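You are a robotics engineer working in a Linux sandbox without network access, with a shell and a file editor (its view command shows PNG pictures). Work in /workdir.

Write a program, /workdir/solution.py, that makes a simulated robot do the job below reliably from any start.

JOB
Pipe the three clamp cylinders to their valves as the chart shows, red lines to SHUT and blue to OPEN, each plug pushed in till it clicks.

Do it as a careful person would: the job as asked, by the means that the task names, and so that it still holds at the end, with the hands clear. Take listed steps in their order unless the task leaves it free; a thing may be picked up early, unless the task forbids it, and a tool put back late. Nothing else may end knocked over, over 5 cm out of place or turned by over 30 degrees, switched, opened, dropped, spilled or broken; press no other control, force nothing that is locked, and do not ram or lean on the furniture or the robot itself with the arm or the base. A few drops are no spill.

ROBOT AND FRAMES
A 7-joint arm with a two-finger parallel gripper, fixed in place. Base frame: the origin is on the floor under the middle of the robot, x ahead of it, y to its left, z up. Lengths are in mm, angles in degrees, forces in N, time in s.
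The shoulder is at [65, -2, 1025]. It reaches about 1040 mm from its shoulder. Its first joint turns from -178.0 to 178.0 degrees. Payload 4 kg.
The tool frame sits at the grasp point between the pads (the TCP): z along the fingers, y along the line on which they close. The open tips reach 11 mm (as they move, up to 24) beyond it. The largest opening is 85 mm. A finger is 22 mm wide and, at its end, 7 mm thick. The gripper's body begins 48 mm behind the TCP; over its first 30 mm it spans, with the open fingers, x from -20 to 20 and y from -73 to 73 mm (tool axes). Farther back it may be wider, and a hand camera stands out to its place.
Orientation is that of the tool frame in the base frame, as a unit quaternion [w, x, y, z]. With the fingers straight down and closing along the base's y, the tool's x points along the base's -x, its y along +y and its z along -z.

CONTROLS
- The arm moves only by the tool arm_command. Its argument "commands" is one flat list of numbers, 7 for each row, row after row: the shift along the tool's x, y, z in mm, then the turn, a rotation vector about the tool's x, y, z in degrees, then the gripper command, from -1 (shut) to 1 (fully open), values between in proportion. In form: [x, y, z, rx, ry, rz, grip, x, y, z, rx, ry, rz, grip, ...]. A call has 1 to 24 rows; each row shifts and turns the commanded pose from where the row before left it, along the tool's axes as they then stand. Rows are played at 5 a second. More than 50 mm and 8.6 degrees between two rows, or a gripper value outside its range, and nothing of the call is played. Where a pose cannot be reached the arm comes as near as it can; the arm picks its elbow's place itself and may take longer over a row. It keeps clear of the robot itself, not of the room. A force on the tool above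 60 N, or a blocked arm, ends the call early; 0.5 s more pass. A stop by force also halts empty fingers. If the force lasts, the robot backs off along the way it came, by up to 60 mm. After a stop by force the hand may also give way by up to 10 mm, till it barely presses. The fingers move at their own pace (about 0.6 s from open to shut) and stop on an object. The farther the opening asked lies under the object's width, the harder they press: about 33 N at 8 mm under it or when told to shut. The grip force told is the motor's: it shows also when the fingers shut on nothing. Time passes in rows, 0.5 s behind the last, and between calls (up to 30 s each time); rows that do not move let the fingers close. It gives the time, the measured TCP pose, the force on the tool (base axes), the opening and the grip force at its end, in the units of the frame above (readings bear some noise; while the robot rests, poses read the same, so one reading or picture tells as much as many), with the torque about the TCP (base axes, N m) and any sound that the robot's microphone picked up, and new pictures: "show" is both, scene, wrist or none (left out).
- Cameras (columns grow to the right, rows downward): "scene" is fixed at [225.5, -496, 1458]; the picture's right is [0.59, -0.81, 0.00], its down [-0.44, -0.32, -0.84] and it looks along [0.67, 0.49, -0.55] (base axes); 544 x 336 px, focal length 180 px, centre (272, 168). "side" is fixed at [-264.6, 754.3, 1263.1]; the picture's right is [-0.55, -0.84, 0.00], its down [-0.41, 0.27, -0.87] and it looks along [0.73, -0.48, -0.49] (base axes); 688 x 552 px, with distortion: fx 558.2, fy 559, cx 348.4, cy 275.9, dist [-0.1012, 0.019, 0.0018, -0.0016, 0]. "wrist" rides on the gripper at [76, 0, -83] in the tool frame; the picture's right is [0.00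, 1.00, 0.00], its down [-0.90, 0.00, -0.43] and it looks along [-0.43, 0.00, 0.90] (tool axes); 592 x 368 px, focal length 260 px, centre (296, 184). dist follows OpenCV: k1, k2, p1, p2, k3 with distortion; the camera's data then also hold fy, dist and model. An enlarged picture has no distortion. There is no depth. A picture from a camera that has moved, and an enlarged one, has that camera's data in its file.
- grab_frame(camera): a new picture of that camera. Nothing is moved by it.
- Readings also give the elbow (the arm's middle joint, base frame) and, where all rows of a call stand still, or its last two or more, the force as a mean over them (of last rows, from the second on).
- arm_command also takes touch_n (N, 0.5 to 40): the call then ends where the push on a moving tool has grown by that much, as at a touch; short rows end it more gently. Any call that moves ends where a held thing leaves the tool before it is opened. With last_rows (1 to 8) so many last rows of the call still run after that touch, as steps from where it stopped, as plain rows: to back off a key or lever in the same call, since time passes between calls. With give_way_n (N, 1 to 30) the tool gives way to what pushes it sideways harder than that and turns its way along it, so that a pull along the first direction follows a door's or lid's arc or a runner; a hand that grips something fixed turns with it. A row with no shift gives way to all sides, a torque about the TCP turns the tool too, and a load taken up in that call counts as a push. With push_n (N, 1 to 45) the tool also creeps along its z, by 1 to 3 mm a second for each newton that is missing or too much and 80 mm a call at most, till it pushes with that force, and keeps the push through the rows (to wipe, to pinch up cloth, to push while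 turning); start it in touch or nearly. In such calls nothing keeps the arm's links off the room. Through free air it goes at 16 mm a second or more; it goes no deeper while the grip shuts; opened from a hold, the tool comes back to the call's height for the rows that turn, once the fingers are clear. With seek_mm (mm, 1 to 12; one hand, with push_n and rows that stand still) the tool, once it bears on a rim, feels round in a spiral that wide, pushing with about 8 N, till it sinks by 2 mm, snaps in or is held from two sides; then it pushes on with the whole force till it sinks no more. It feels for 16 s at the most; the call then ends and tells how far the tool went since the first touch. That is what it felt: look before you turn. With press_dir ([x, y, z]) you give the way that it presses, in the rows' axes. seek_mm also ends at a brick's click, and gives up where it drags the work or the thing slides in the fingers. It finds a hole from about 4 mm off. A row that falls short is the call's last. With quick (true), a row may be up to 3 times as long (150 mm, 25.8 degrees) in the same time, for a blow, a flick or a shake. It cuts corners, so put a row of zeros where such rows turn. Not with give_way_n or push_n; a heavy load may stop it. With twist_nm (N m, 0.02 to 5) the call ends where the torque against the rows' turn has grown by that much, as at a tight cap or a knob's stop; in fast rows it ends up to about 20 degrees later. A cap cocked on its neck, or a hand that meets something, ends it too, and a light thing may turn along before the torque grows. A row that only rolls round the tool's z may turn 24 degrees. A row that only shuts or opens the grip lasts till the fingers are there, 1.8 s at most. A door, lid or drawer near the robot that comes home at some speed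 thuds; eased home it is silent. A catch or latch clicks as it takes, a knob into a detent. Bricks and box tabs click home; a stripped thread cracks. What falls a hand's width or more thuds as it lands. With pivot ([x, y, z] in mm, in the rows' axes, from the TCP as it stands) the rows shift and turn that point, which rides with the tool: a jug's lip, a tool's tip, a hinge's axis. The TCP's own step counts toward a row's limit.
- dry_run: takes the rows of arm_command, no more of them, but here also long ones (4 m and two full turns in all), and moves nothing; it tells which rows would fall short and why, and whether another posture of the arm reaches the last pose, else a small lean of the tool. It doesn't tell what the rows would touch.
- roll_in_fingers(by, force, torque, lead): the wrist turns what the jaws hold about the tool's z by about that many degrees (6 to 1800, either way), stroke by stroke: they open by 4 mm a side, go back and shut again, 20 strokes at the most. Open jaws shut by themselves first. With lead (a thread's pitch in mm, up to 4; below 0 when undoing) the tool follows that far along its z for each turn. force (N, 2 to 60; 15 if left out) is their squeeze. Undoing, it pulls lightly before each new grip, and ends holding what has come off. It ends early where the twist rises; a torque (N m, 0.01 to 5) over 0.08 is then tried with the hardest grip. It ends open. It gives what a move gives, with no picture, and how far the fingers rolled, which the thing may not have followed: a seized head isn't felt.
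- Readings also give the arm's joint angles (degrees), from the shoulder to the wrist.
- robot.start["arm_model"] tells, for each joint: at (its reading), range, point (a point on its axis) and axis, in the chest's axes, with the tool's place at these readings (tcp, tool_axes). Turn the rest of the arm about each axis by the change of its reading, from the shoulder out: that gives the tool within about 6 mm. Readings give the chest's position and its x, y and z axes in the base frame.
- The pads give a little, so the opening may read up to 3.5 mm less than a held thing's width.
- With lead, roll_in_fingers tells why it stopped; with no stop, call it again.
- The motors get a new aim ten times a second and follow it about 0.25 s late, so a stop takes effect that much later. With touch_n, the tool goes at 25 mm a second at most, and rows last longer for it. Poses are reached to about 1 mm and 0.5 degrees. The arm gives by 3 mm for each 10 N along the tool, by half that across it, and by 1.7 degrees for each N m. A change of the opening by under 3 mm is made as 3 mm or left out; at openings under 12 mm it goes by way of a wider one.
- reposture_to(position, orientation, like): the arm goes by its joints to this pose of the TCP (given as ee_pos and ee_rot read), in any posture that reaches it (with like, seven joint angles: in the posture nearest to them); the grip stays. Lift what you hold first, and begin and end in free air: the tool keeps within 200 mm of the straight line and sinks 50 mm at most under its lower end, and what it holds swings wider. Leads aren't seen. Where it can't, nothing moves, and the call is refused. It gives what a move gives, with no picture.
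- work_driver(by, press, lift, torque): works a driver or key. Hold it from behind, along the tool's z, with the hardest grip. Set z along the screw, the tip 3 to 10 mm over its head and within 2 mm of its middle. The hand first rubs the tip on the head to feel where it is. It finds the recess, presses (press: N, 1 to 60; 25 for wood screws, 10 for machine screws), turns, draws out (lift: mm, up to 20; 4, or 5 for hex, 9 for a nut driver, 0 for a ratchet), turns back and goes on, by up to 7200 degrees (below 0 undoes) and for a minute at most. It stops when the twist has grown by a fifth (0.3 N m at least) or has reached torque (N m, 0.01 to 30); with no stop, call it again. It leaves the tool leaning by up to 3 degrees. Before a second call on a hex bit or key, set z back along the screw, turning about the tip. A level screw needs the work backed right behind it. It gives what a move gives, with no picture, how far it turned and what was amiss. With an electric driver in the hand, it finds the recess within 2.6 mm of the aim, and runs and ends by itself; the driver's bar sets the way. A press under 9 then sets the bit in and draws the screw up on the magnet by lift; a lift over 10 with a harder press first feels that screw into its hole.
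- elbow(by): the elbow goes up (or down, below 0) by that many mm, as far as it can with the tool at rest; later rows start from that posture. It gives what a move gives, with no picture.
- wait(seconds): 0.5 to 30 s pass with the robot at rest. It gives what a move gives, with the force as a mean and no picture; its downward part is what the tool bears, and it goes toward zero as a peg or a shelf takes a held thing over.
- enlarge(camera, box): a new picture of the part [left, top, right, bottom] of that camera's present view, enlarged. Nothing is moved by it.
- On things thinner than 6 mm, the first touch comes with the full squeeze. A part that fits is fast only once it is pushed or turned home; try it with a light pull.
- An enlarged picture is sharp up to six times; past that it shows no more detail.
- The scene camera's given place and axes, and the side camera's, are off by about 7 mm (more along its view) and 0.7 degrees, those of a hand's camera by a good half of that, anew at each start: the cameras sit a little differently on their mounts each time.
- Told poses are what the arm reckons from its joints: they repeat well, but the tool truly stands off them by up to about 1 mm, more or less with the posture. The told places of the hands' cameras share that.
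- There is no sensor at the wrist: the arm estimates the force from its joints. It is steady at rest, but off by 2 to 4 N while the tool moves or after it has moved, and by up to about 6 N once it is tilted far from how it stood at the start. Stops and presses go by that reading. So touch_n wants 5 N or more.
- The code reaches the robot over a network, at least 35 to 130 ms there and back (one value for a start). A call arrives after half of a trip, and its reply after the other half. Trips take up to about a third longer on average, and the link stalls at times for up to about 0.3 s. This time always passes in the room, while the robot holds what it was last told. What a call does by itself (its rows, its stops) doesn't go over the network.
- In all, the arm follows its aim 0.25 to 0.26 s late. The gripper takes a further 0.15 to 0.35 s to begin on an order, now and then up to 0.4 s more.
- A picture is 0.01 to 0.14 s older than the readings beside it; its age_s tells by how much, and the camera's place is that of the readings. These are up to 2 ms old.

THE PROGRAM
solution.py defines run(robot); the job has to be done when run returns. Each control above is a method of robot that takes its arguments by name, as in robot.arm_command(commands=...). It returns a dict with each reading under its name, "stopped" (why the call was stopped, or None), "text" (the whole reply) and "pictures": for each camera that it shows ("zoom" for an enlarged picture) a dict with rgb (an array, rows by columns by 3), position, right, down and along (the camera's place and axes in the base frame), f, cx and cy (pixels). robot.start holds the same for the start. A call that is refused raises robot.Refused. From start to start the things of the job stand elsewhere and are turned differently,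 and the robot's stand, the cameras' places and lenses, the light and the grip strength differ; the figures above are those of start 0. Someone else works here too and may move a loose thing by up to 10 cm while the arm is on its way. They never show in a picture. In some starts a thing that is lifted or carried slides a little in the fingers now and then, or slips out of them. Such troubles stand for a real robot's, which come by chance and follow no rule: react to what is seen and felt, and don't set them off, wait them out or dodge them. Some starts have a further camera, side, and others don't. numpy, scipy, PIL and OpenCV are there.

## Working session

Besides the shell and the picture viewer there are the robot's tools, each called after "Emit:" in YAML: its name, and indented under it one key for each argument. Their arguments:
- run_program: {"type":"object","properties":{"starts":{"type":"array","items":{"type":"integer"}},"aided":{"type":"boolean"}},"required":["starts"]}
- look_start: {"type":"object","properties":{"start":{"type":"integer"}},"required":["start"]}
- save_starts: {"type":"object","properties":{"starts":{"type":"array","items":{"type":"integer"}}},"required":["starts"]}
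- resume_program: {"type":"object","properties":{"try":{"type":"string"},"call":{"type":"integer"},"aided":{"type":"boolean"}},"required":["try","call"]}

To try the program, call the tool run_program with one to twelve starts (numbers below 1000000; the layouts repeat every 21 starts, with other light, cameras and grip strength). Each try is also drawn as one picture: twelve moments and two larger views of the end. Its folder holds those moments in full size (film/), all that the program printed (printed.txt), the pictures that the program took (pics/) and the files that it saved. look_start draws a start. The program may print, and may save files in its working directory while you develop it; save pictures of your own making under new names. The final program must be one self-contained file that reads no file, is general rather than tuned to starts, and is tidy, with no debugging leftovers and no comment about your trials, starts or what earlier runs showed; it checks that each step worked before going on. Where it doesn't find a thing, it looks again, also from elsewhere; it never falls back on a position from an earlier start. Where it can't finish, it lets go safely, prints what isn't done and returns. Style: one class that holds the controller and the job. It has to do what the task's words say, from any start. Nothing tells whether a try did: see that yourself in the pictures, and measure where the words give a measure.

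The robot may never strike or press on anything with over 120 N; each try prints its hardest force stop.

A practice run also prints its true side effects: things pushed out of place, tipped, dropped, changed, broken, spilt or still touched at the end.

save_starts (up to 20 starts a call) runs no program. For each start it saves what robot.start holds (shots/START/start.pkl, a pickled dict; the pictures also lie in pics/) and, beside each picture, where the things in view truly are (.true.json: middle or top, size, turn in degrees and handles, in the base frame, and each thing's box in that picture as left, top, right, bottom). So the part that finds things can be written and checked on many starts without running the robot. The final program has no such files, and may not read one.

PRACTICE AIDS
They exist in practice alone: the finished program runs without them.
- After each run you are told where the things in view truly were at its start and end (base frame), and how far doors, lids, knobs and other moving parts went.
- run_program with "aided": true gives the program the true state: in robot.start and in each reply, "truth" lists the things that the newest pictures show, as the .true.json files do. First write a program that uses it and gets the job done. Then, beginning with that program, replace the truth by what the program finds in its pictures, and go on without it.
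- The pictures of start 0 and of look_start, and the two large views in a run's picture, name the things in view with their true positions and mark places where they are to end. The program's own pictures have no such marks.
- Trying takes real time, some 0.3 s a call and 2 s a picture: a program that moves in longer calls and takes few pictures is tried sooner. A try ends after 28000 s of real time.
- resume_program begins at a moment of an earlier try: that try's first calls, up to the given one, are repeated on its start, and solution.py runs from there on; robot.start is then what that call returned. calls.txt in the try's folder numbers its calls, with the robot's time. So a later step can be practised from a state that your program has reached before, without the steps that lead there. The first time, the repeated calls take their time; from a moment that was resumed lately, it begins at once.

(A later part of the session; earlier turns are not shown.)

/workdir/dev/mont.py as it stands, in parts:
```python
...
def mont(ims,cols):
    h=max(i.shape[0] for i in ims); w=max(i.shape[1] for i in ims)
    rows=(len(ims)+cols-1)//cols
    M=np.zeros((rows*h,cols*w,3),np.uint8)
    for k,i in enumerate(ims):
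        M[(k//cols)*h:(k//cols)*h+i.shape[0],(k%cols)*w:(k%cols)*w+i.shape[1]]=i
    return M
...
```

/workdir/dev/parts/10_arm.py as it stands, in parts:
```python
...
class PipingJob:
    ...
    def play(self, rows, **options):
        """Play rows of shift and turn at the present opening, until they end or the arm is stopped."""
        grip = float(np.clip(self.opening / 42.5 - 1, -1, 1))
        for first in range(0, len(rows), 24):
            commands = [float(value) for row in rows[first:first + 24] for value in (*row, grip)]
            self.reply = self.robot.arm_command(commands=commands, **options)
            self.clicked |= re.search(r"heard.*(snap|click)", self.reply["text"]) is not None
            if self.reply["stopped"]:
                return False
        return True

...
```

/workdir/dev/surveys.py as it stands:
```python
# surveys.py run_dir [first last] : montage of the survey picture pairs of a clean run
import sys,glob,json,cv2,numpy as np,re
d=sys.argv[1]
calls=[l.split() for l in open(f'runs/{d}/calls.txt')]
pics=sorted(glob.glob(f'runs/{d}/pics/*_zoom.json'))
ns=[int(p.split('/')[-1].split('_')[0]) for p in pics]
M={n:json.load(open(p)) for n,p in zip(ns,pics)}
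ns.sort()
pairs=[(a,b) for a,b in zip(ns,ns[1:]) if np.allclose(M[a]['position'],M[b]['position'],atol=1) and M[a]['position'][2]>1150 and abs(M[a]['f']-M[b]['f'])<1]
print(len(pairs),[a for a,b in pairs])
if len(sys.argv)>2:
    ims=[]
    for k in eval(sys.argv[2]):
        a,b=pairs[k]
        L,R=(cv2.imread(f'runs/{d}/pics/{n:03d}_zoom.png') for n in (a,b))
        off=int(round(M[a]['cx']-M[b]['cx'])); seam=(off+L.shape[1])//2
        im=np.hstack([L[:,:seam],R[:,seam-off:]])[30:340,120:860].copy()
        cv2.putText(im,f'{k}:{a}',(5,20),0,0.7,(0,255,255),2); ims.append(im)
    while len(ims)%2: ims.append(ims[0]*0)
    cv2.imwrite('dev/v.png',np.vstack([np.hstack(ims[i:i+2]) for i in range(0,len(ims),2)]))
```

View /workdir/dev/v.png

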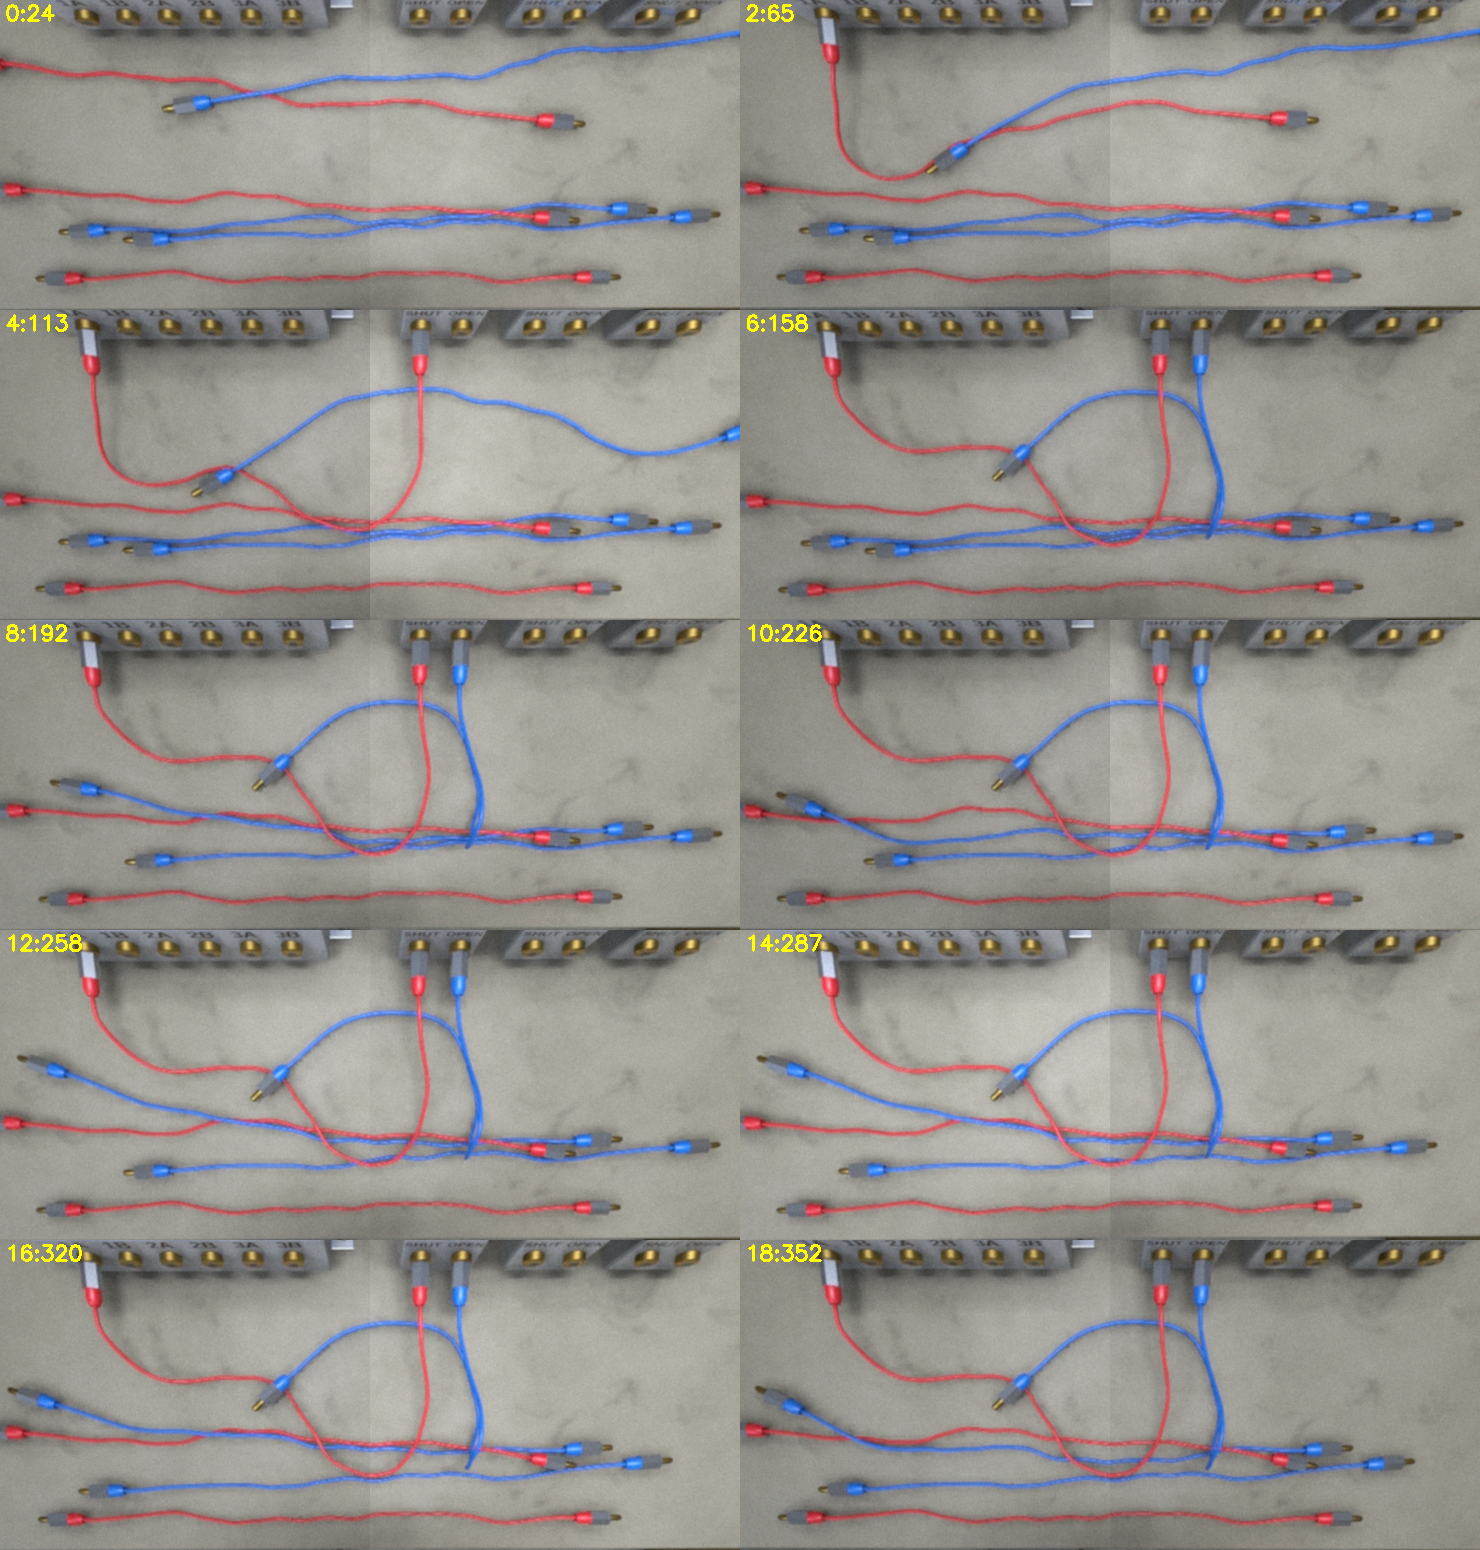

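```bash
cd /workdir && python3 dev/surveys.py 036_start53 "[19,20,21,22,24,28,34,40,46,52]" >/dev/null; cp dev/v.png dev/v1.png; python3 dev/surveys.py 036_start54
```

```text
34 [21, 37, 58, 78, 99, 126, 144, 162, 181, 207, 229, 249, 266, 316, 338, 356, 378, 400, 421, 444, 465, 491, 512, 515, 518, 536, 539, 542, 545, 548, 551, 554, 557, 560]Traceback (most recent call last):
  File "/workdir/dev/surveys.py", line 20, in <module>
    cv2.imwrite('dev/v.png',np.vstack([np.hstack(ims[i:i+2]) for i in range(0,len(ims),2)]))
                            ~~~~~~~~~^^^^^^^^^^^^^^^^^^^^^^^^^^^^^^^^^^^^^^^^^^^^^^^^^^^^^^
    return _nx.concatenate(arrs, 0, dtype=dtype, casting=casting)
           ~~~~~~~~~~~~~~~^^^^^^^^^^^^^^^^^^^^^^^^^^^^^^^^^^^^^^^
ValueError: all the input array dimensions except for the concatenation axis must match exactly, but along dimension 1, the array at index 0 has size 1480 and the array at index 4 has size 823
```

View /workdir/dev/v1.png

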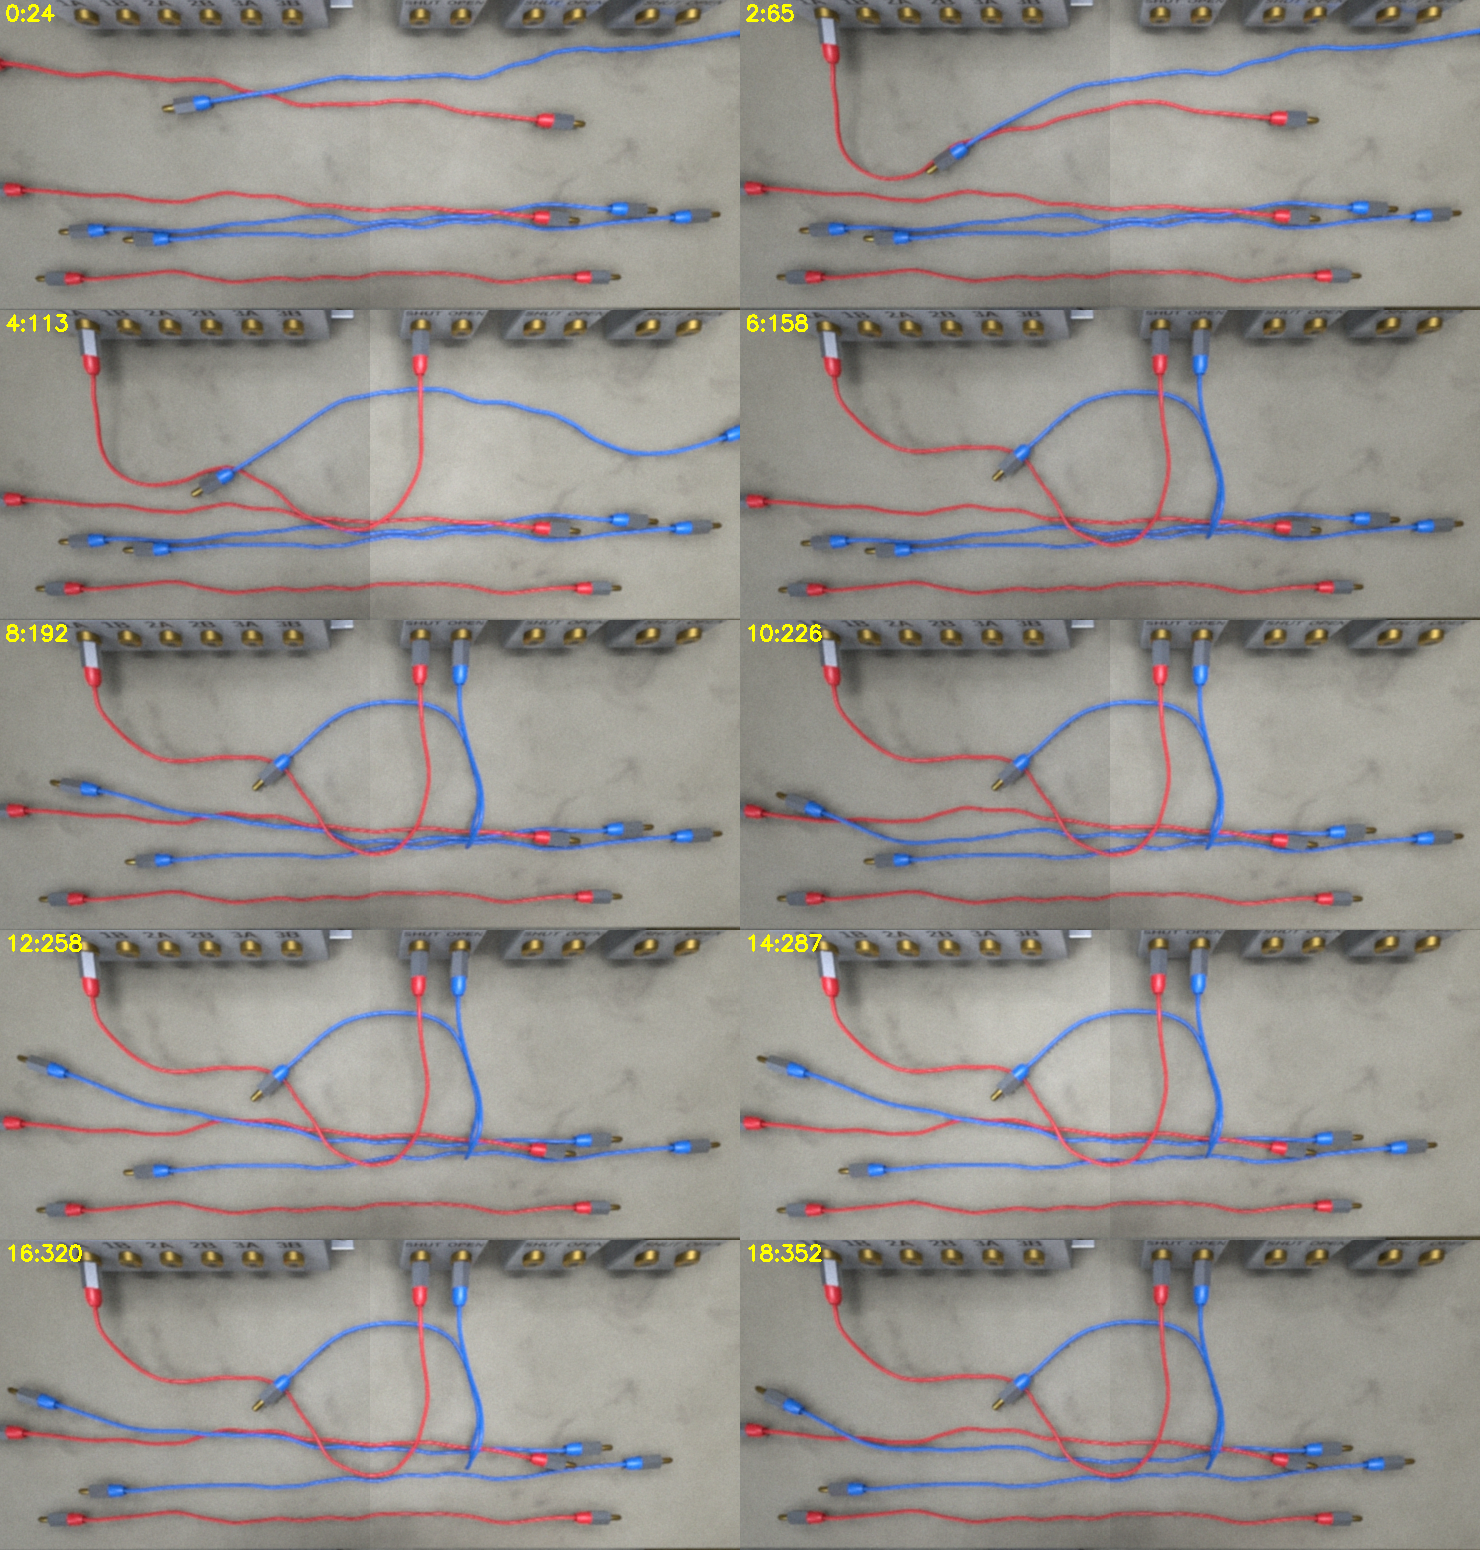

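```bash
cd /workdir && sed -i "s/ and abs(M\[a\]\['f'\]-M\[b\]\['f'\])<1\]/ and abs(M[a]['f']-M[b]['f'])<1 and M[a]['cx']>M[b]['cx']+100 and np.allclose(M[a]['along'],M[b]['along'],atol=.01)]/" dev/surveys.py && python3 dev/surveys.py 036_start53 "[19,20,21,22,24,28,33,38,44,50]"
```

```text
71 [24, 40, 65, 93, 113, 138, 158, 176, 192, 209, 226, 242, 258, 271, 287, 304, 320, 336, 352, 366, 387, 405, 427, 443, 458, 474, 489, 507, 524, 539, 553, 567, 585, 602, 615, 629, 642, 655, 671, 688, 701, 716, 739, 760, 784, 801, 818, 833, 856, 872, 884, 899, 913, 928, 941, 956, 971, 988, 1005, 1029, 1035, 1041, 1047, 1064, 1082, 1099, 1105, 1125, 1149, 1167, 1190]
```

View /workdir/dev/v.png

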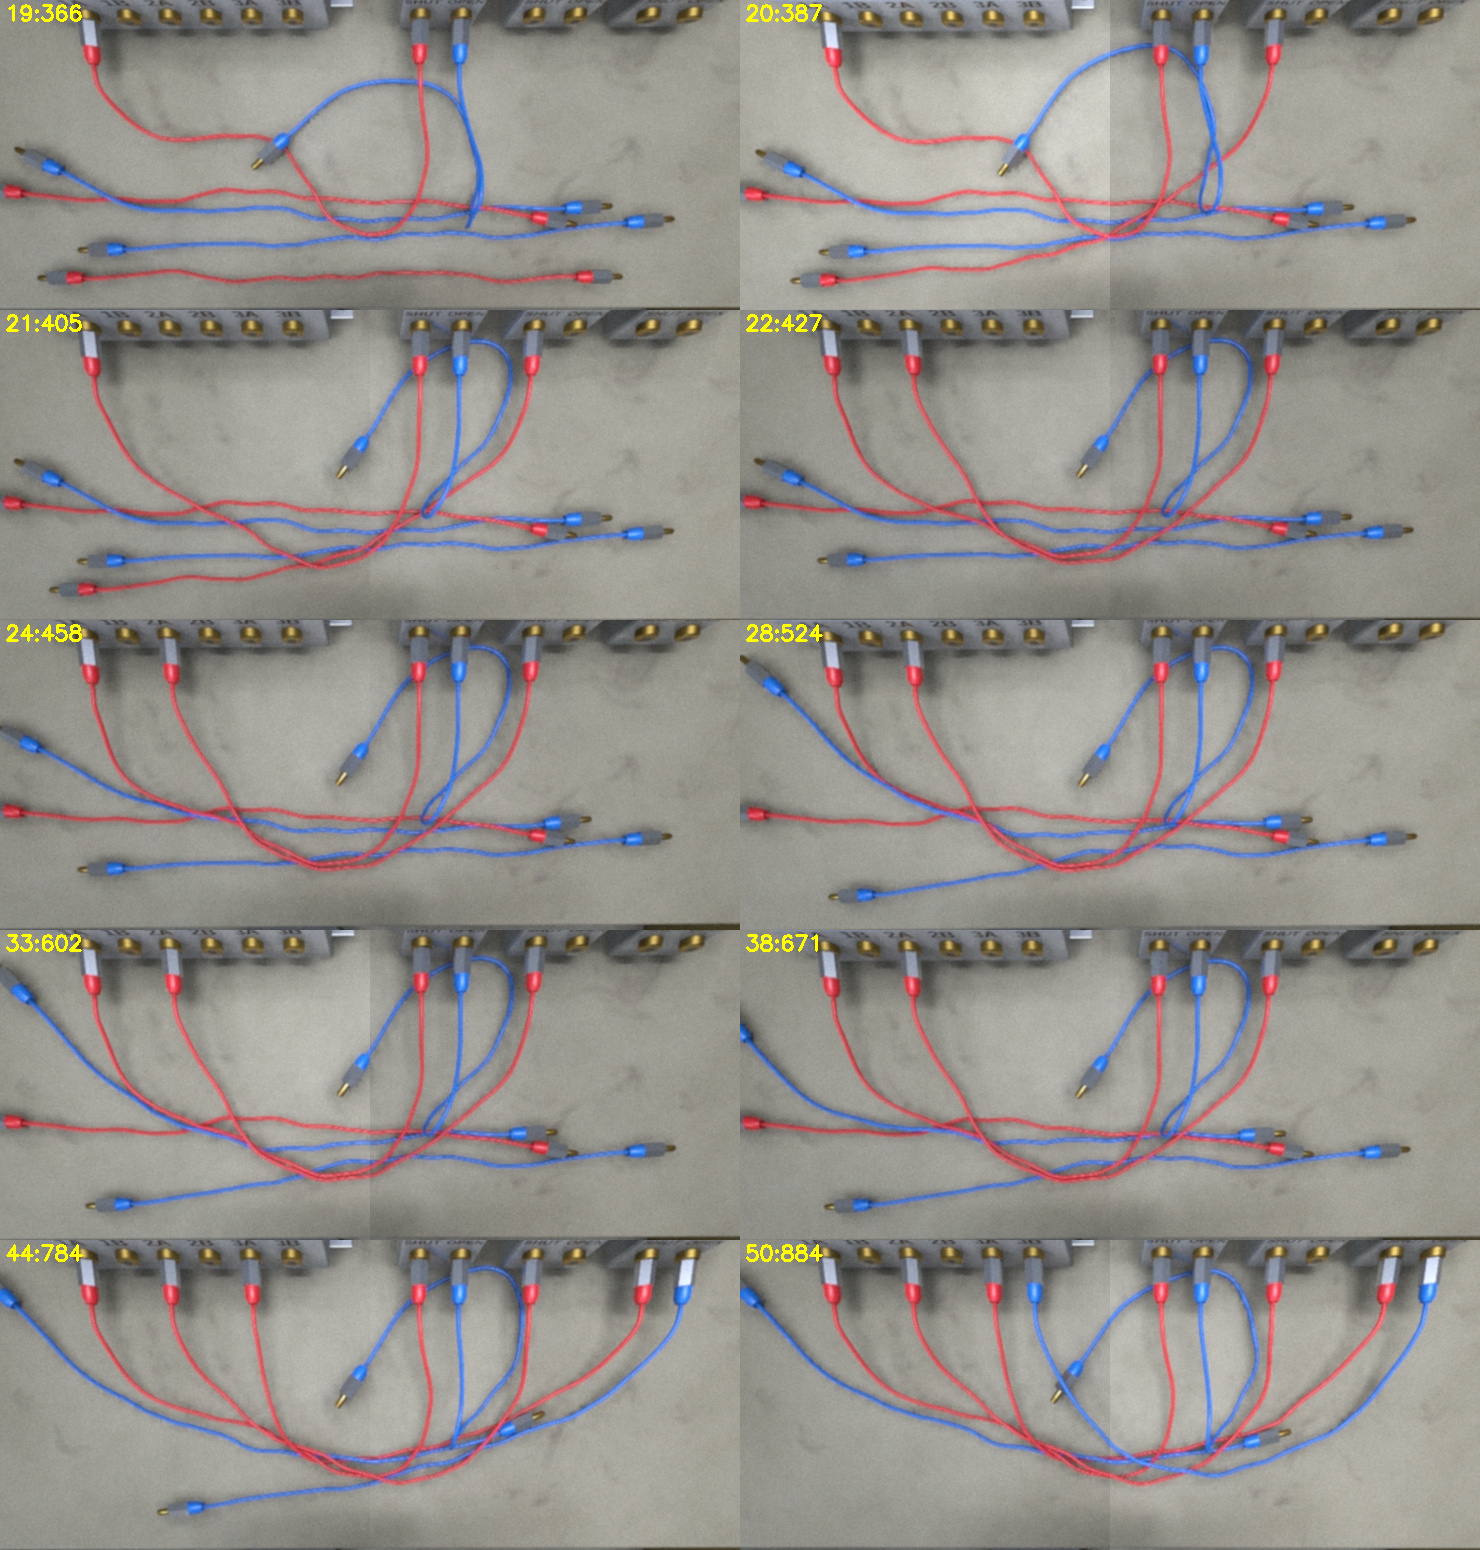

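```bash
cd /workdir && python3 dev/surveys.py 036_start54 "[0,1,2,3,4,5,6,7,8,9]"; cat dev/t42.py
```

```text
34 [21, 37, 58, 78, 99, 126, 144, 162, 181, 207, 229, 249, 266, 316, 338, 356, 378, 400, 421, 444, 465, 491, 512, 515, 518, 536, 539, 542, 545, 548, 551, 554, 557, 560]
import sys
from multiprocessing import Pool
exec(open('dev/lib2.py').read())
cv2.setNumThreads(1)
def one(f):
    j,v=restore(os.path.dirname(f),int(f[-6:-4])); sc=j.scene_in(v)
    return f,{tuple(sorted(tuple(J(j,e.pose)[:2]) for e in l.ends)):l.margin for l in sc.lines},{p:l.path for p,l in sc.loops.items()}
F=sorted(glob.glob('runs/027_*/sv[01][0-9].pkl'))[::2]+sorted(glob.glob('runs/033_*/sv[012][0-9].pkl'))[::3]
with Pool(os.cpu_count()) as p: R=p.map(one,F)
pickle.dump(R,open(sys.argv[1],'wb'))
```

View /workdir/dev/v.png

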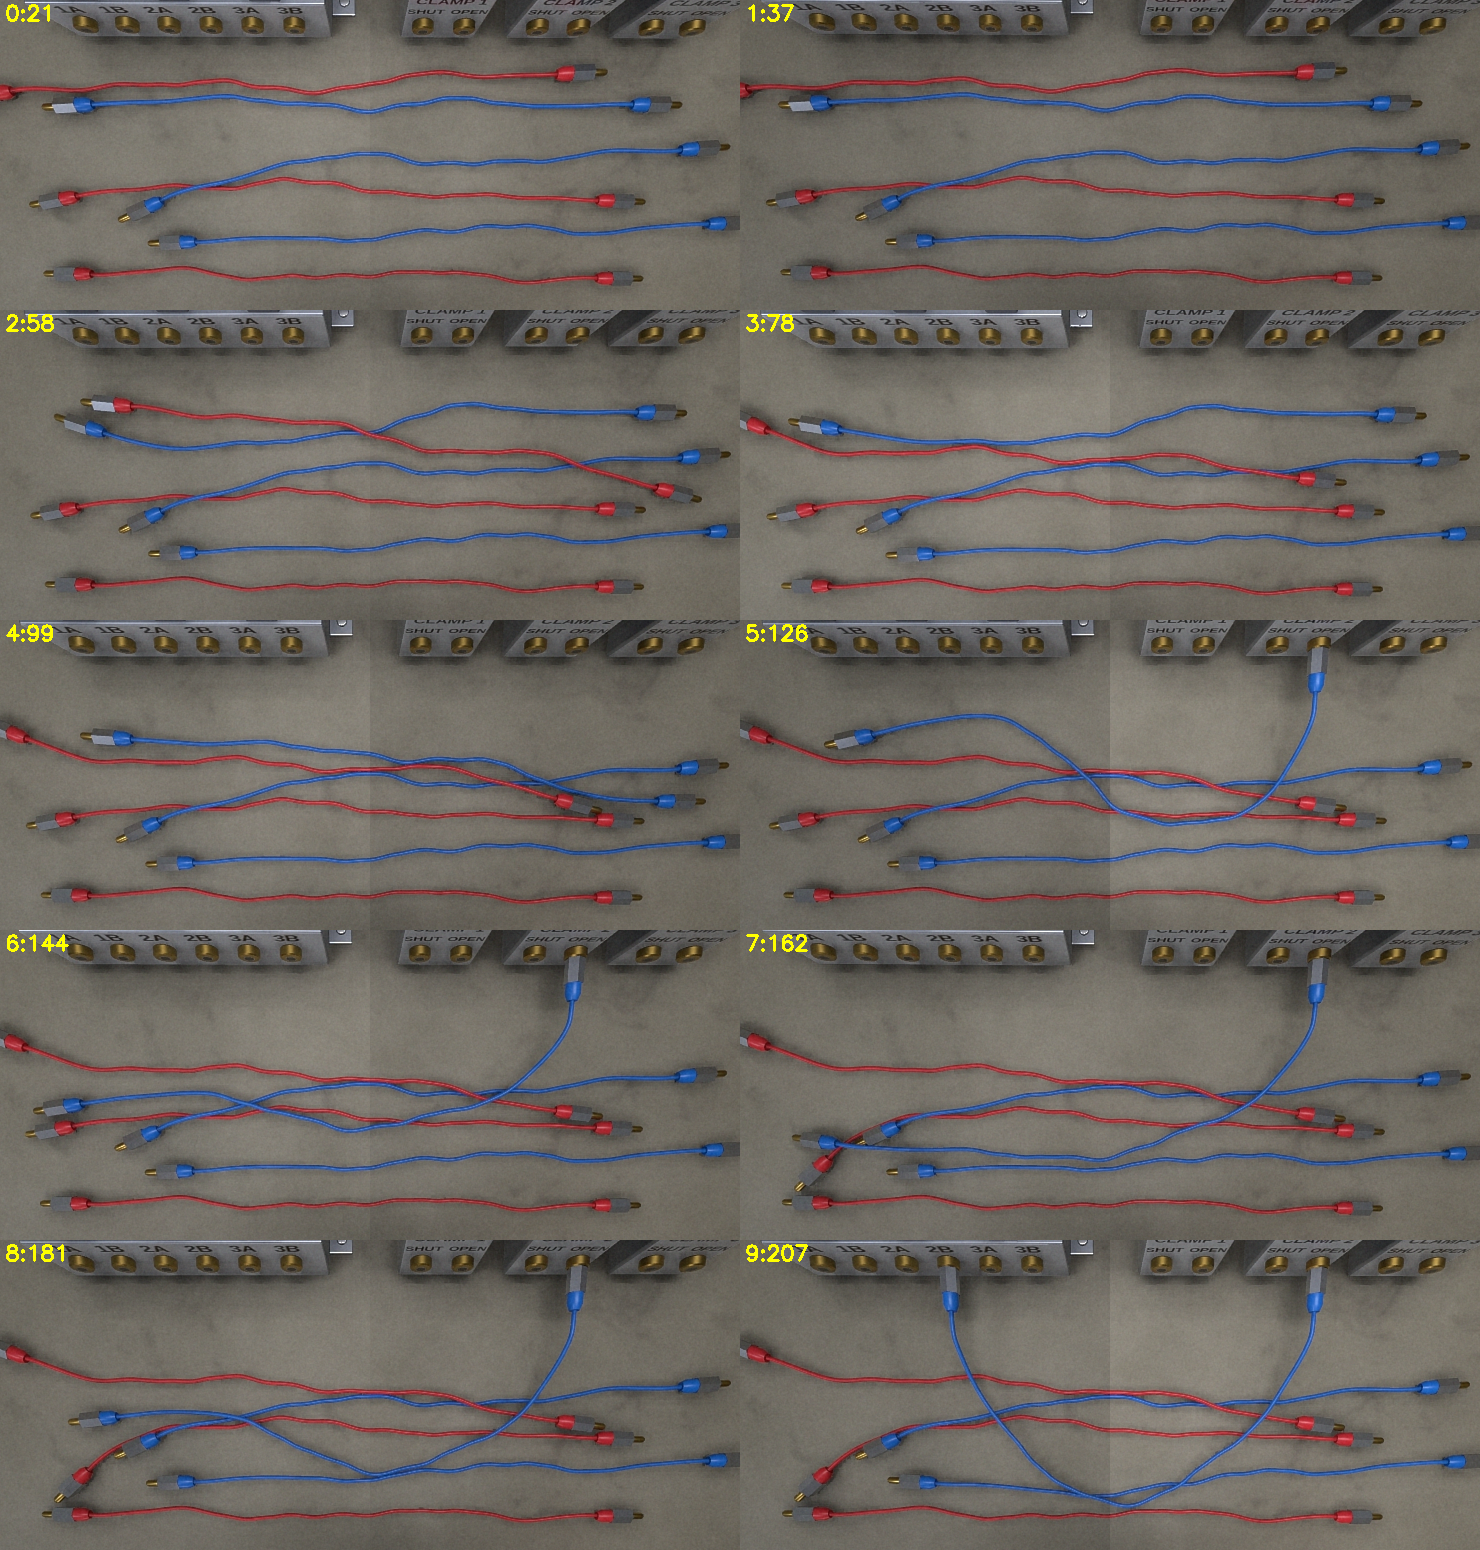

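```bash
cd /workdir && python3 dev/surveys.py 036_start54 "[10,11,12,13,14,15,17,19,21,22]"
```

```text
34 [21, 37, 58, 78, 99, 126, 144, 162, 181, 207, 229, 249, 266, 316, 338, 356, 378, 400, 421, 444, 465, 491, 512, 515, 518, 536, 539, 542, 545, 548, 551, 554, 557, 560]
```

View /workdir/dev/v.png

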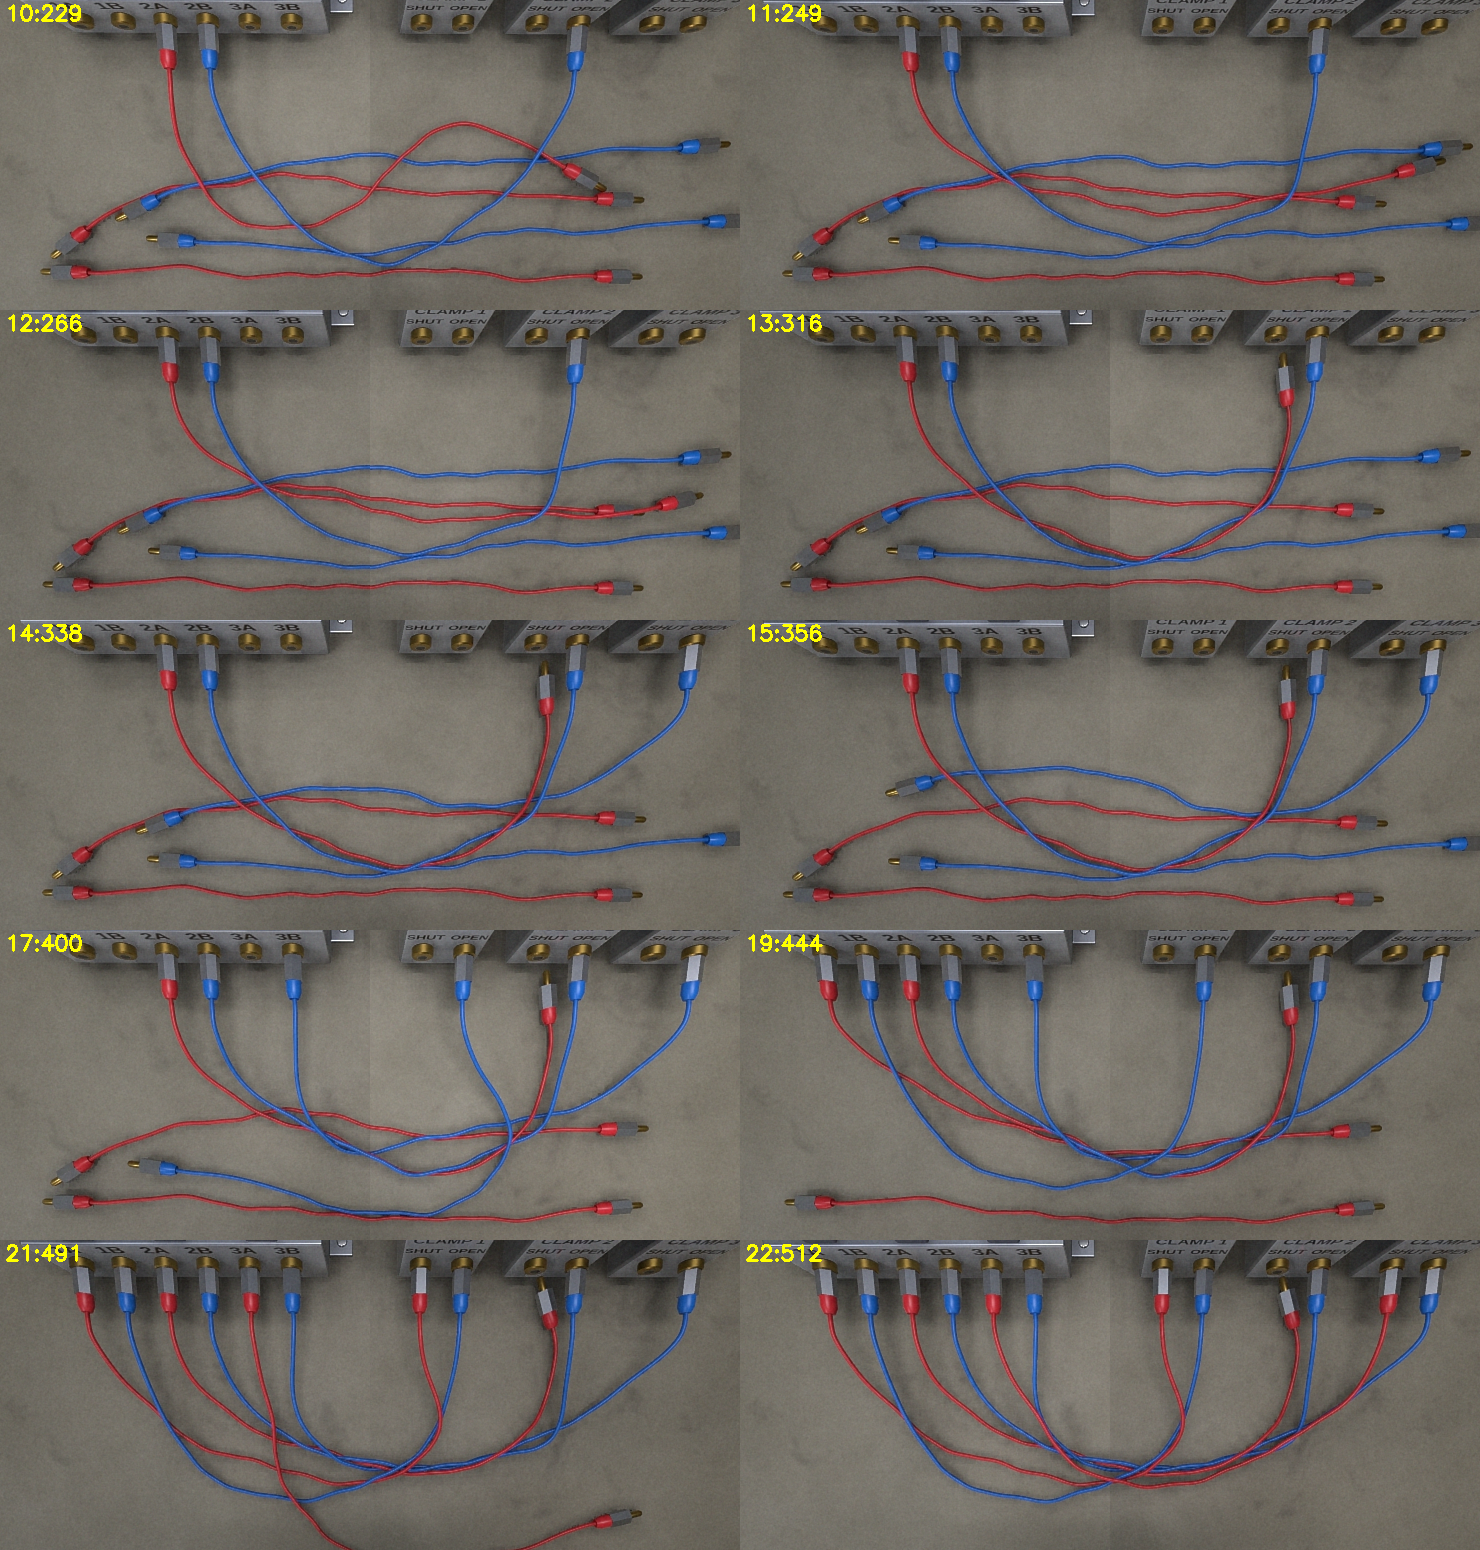

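```bash
cd /workdir && ls runs/036_start54/pics/*.png | sed 's/.*\///' | awk -F_ '$1>=266 && $1<=340' | tr '\n' ' '; sed -n 255,312p runs/036_start54/calls.txt | tr '\n' ';' | sed 's/arm_command/a/g'; python3 - <<'E'
import cv2,glob,numpy as np,sys
sys.path.insert(0,'dev'); from mont import mont
F=[f for f in sorted(glob.glob('runs/036_start54/pics/*.png')) if 268<=int(f.split('/')[-1][:3])<=315 or 519<int(f.split('/')[-1][:3])<536]
ims=[]
for f in F:
    im=cv2.imread(f); im=cv2.resize(im,(592,368)); cv2.putText(im,f.split('/')[-1],(5,20),0,.7,(0,255,255),2); ims.append(im)
cv2.imwrite('dev/v.png',mont(ims,2))
E
```

```text
266_zoom.png 267_zoom.png 269_zoom.png 277_zoom.png 306_zoom.png 316_zoom.png 317_zoom.png 319_zoom.png 328_zoom.png 335_zoom.png 338_zoom.png 339_zoom.png 255 486.2 s a;256 487.2 s a;257 488.2 s a;258 490.3 s a;259 491.4 s a;260 492.4 s a;261 493.4 s a;262 494.4 s a;263 496.9 s a;264 500.2 s a;265 502.8 s a;266 506.5 s a;267 507.7 s a;268 509.1 s a;269 509.3 s enlarge;270 510.5 s a;271 511.6 s a;272 513.6 s a;273 514.8 s a;274 516.0 s a;275 517.3 s a;276 518.5 s a;277 520.5 s a;278 520.7 s enlarge;279 520.8 s enlarge;280 526.6 s a;281 526.7 s enlarge;282 528.4 s a;283 529.4 s a;284 530.4 s a;285 533.5 s a;286 534.5 s a;287 535.8 s a;288 546.1 s a;289 546.2 s enlarge;290 547.3 s a;291 550.2 s a;292 553.2 s a;293 555.2 s a;294 557.0 s a;295 558.4 s a;296 558.5 s enlarge;297 559.8 s a;298 562.6 s a;299 562.7 s enlarge;300 562.8 s enlarge;301 569.4 s a;302 569.5 s enlarge;303 571.0 s a;304 572.0 s a;305 573.0 s a;306 574.0 s a;307 576.3 s a;308 577.5 s a;309 578.5 s a;310 581.2 s a;311 582.8 s a;312 584.5 s a;
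```

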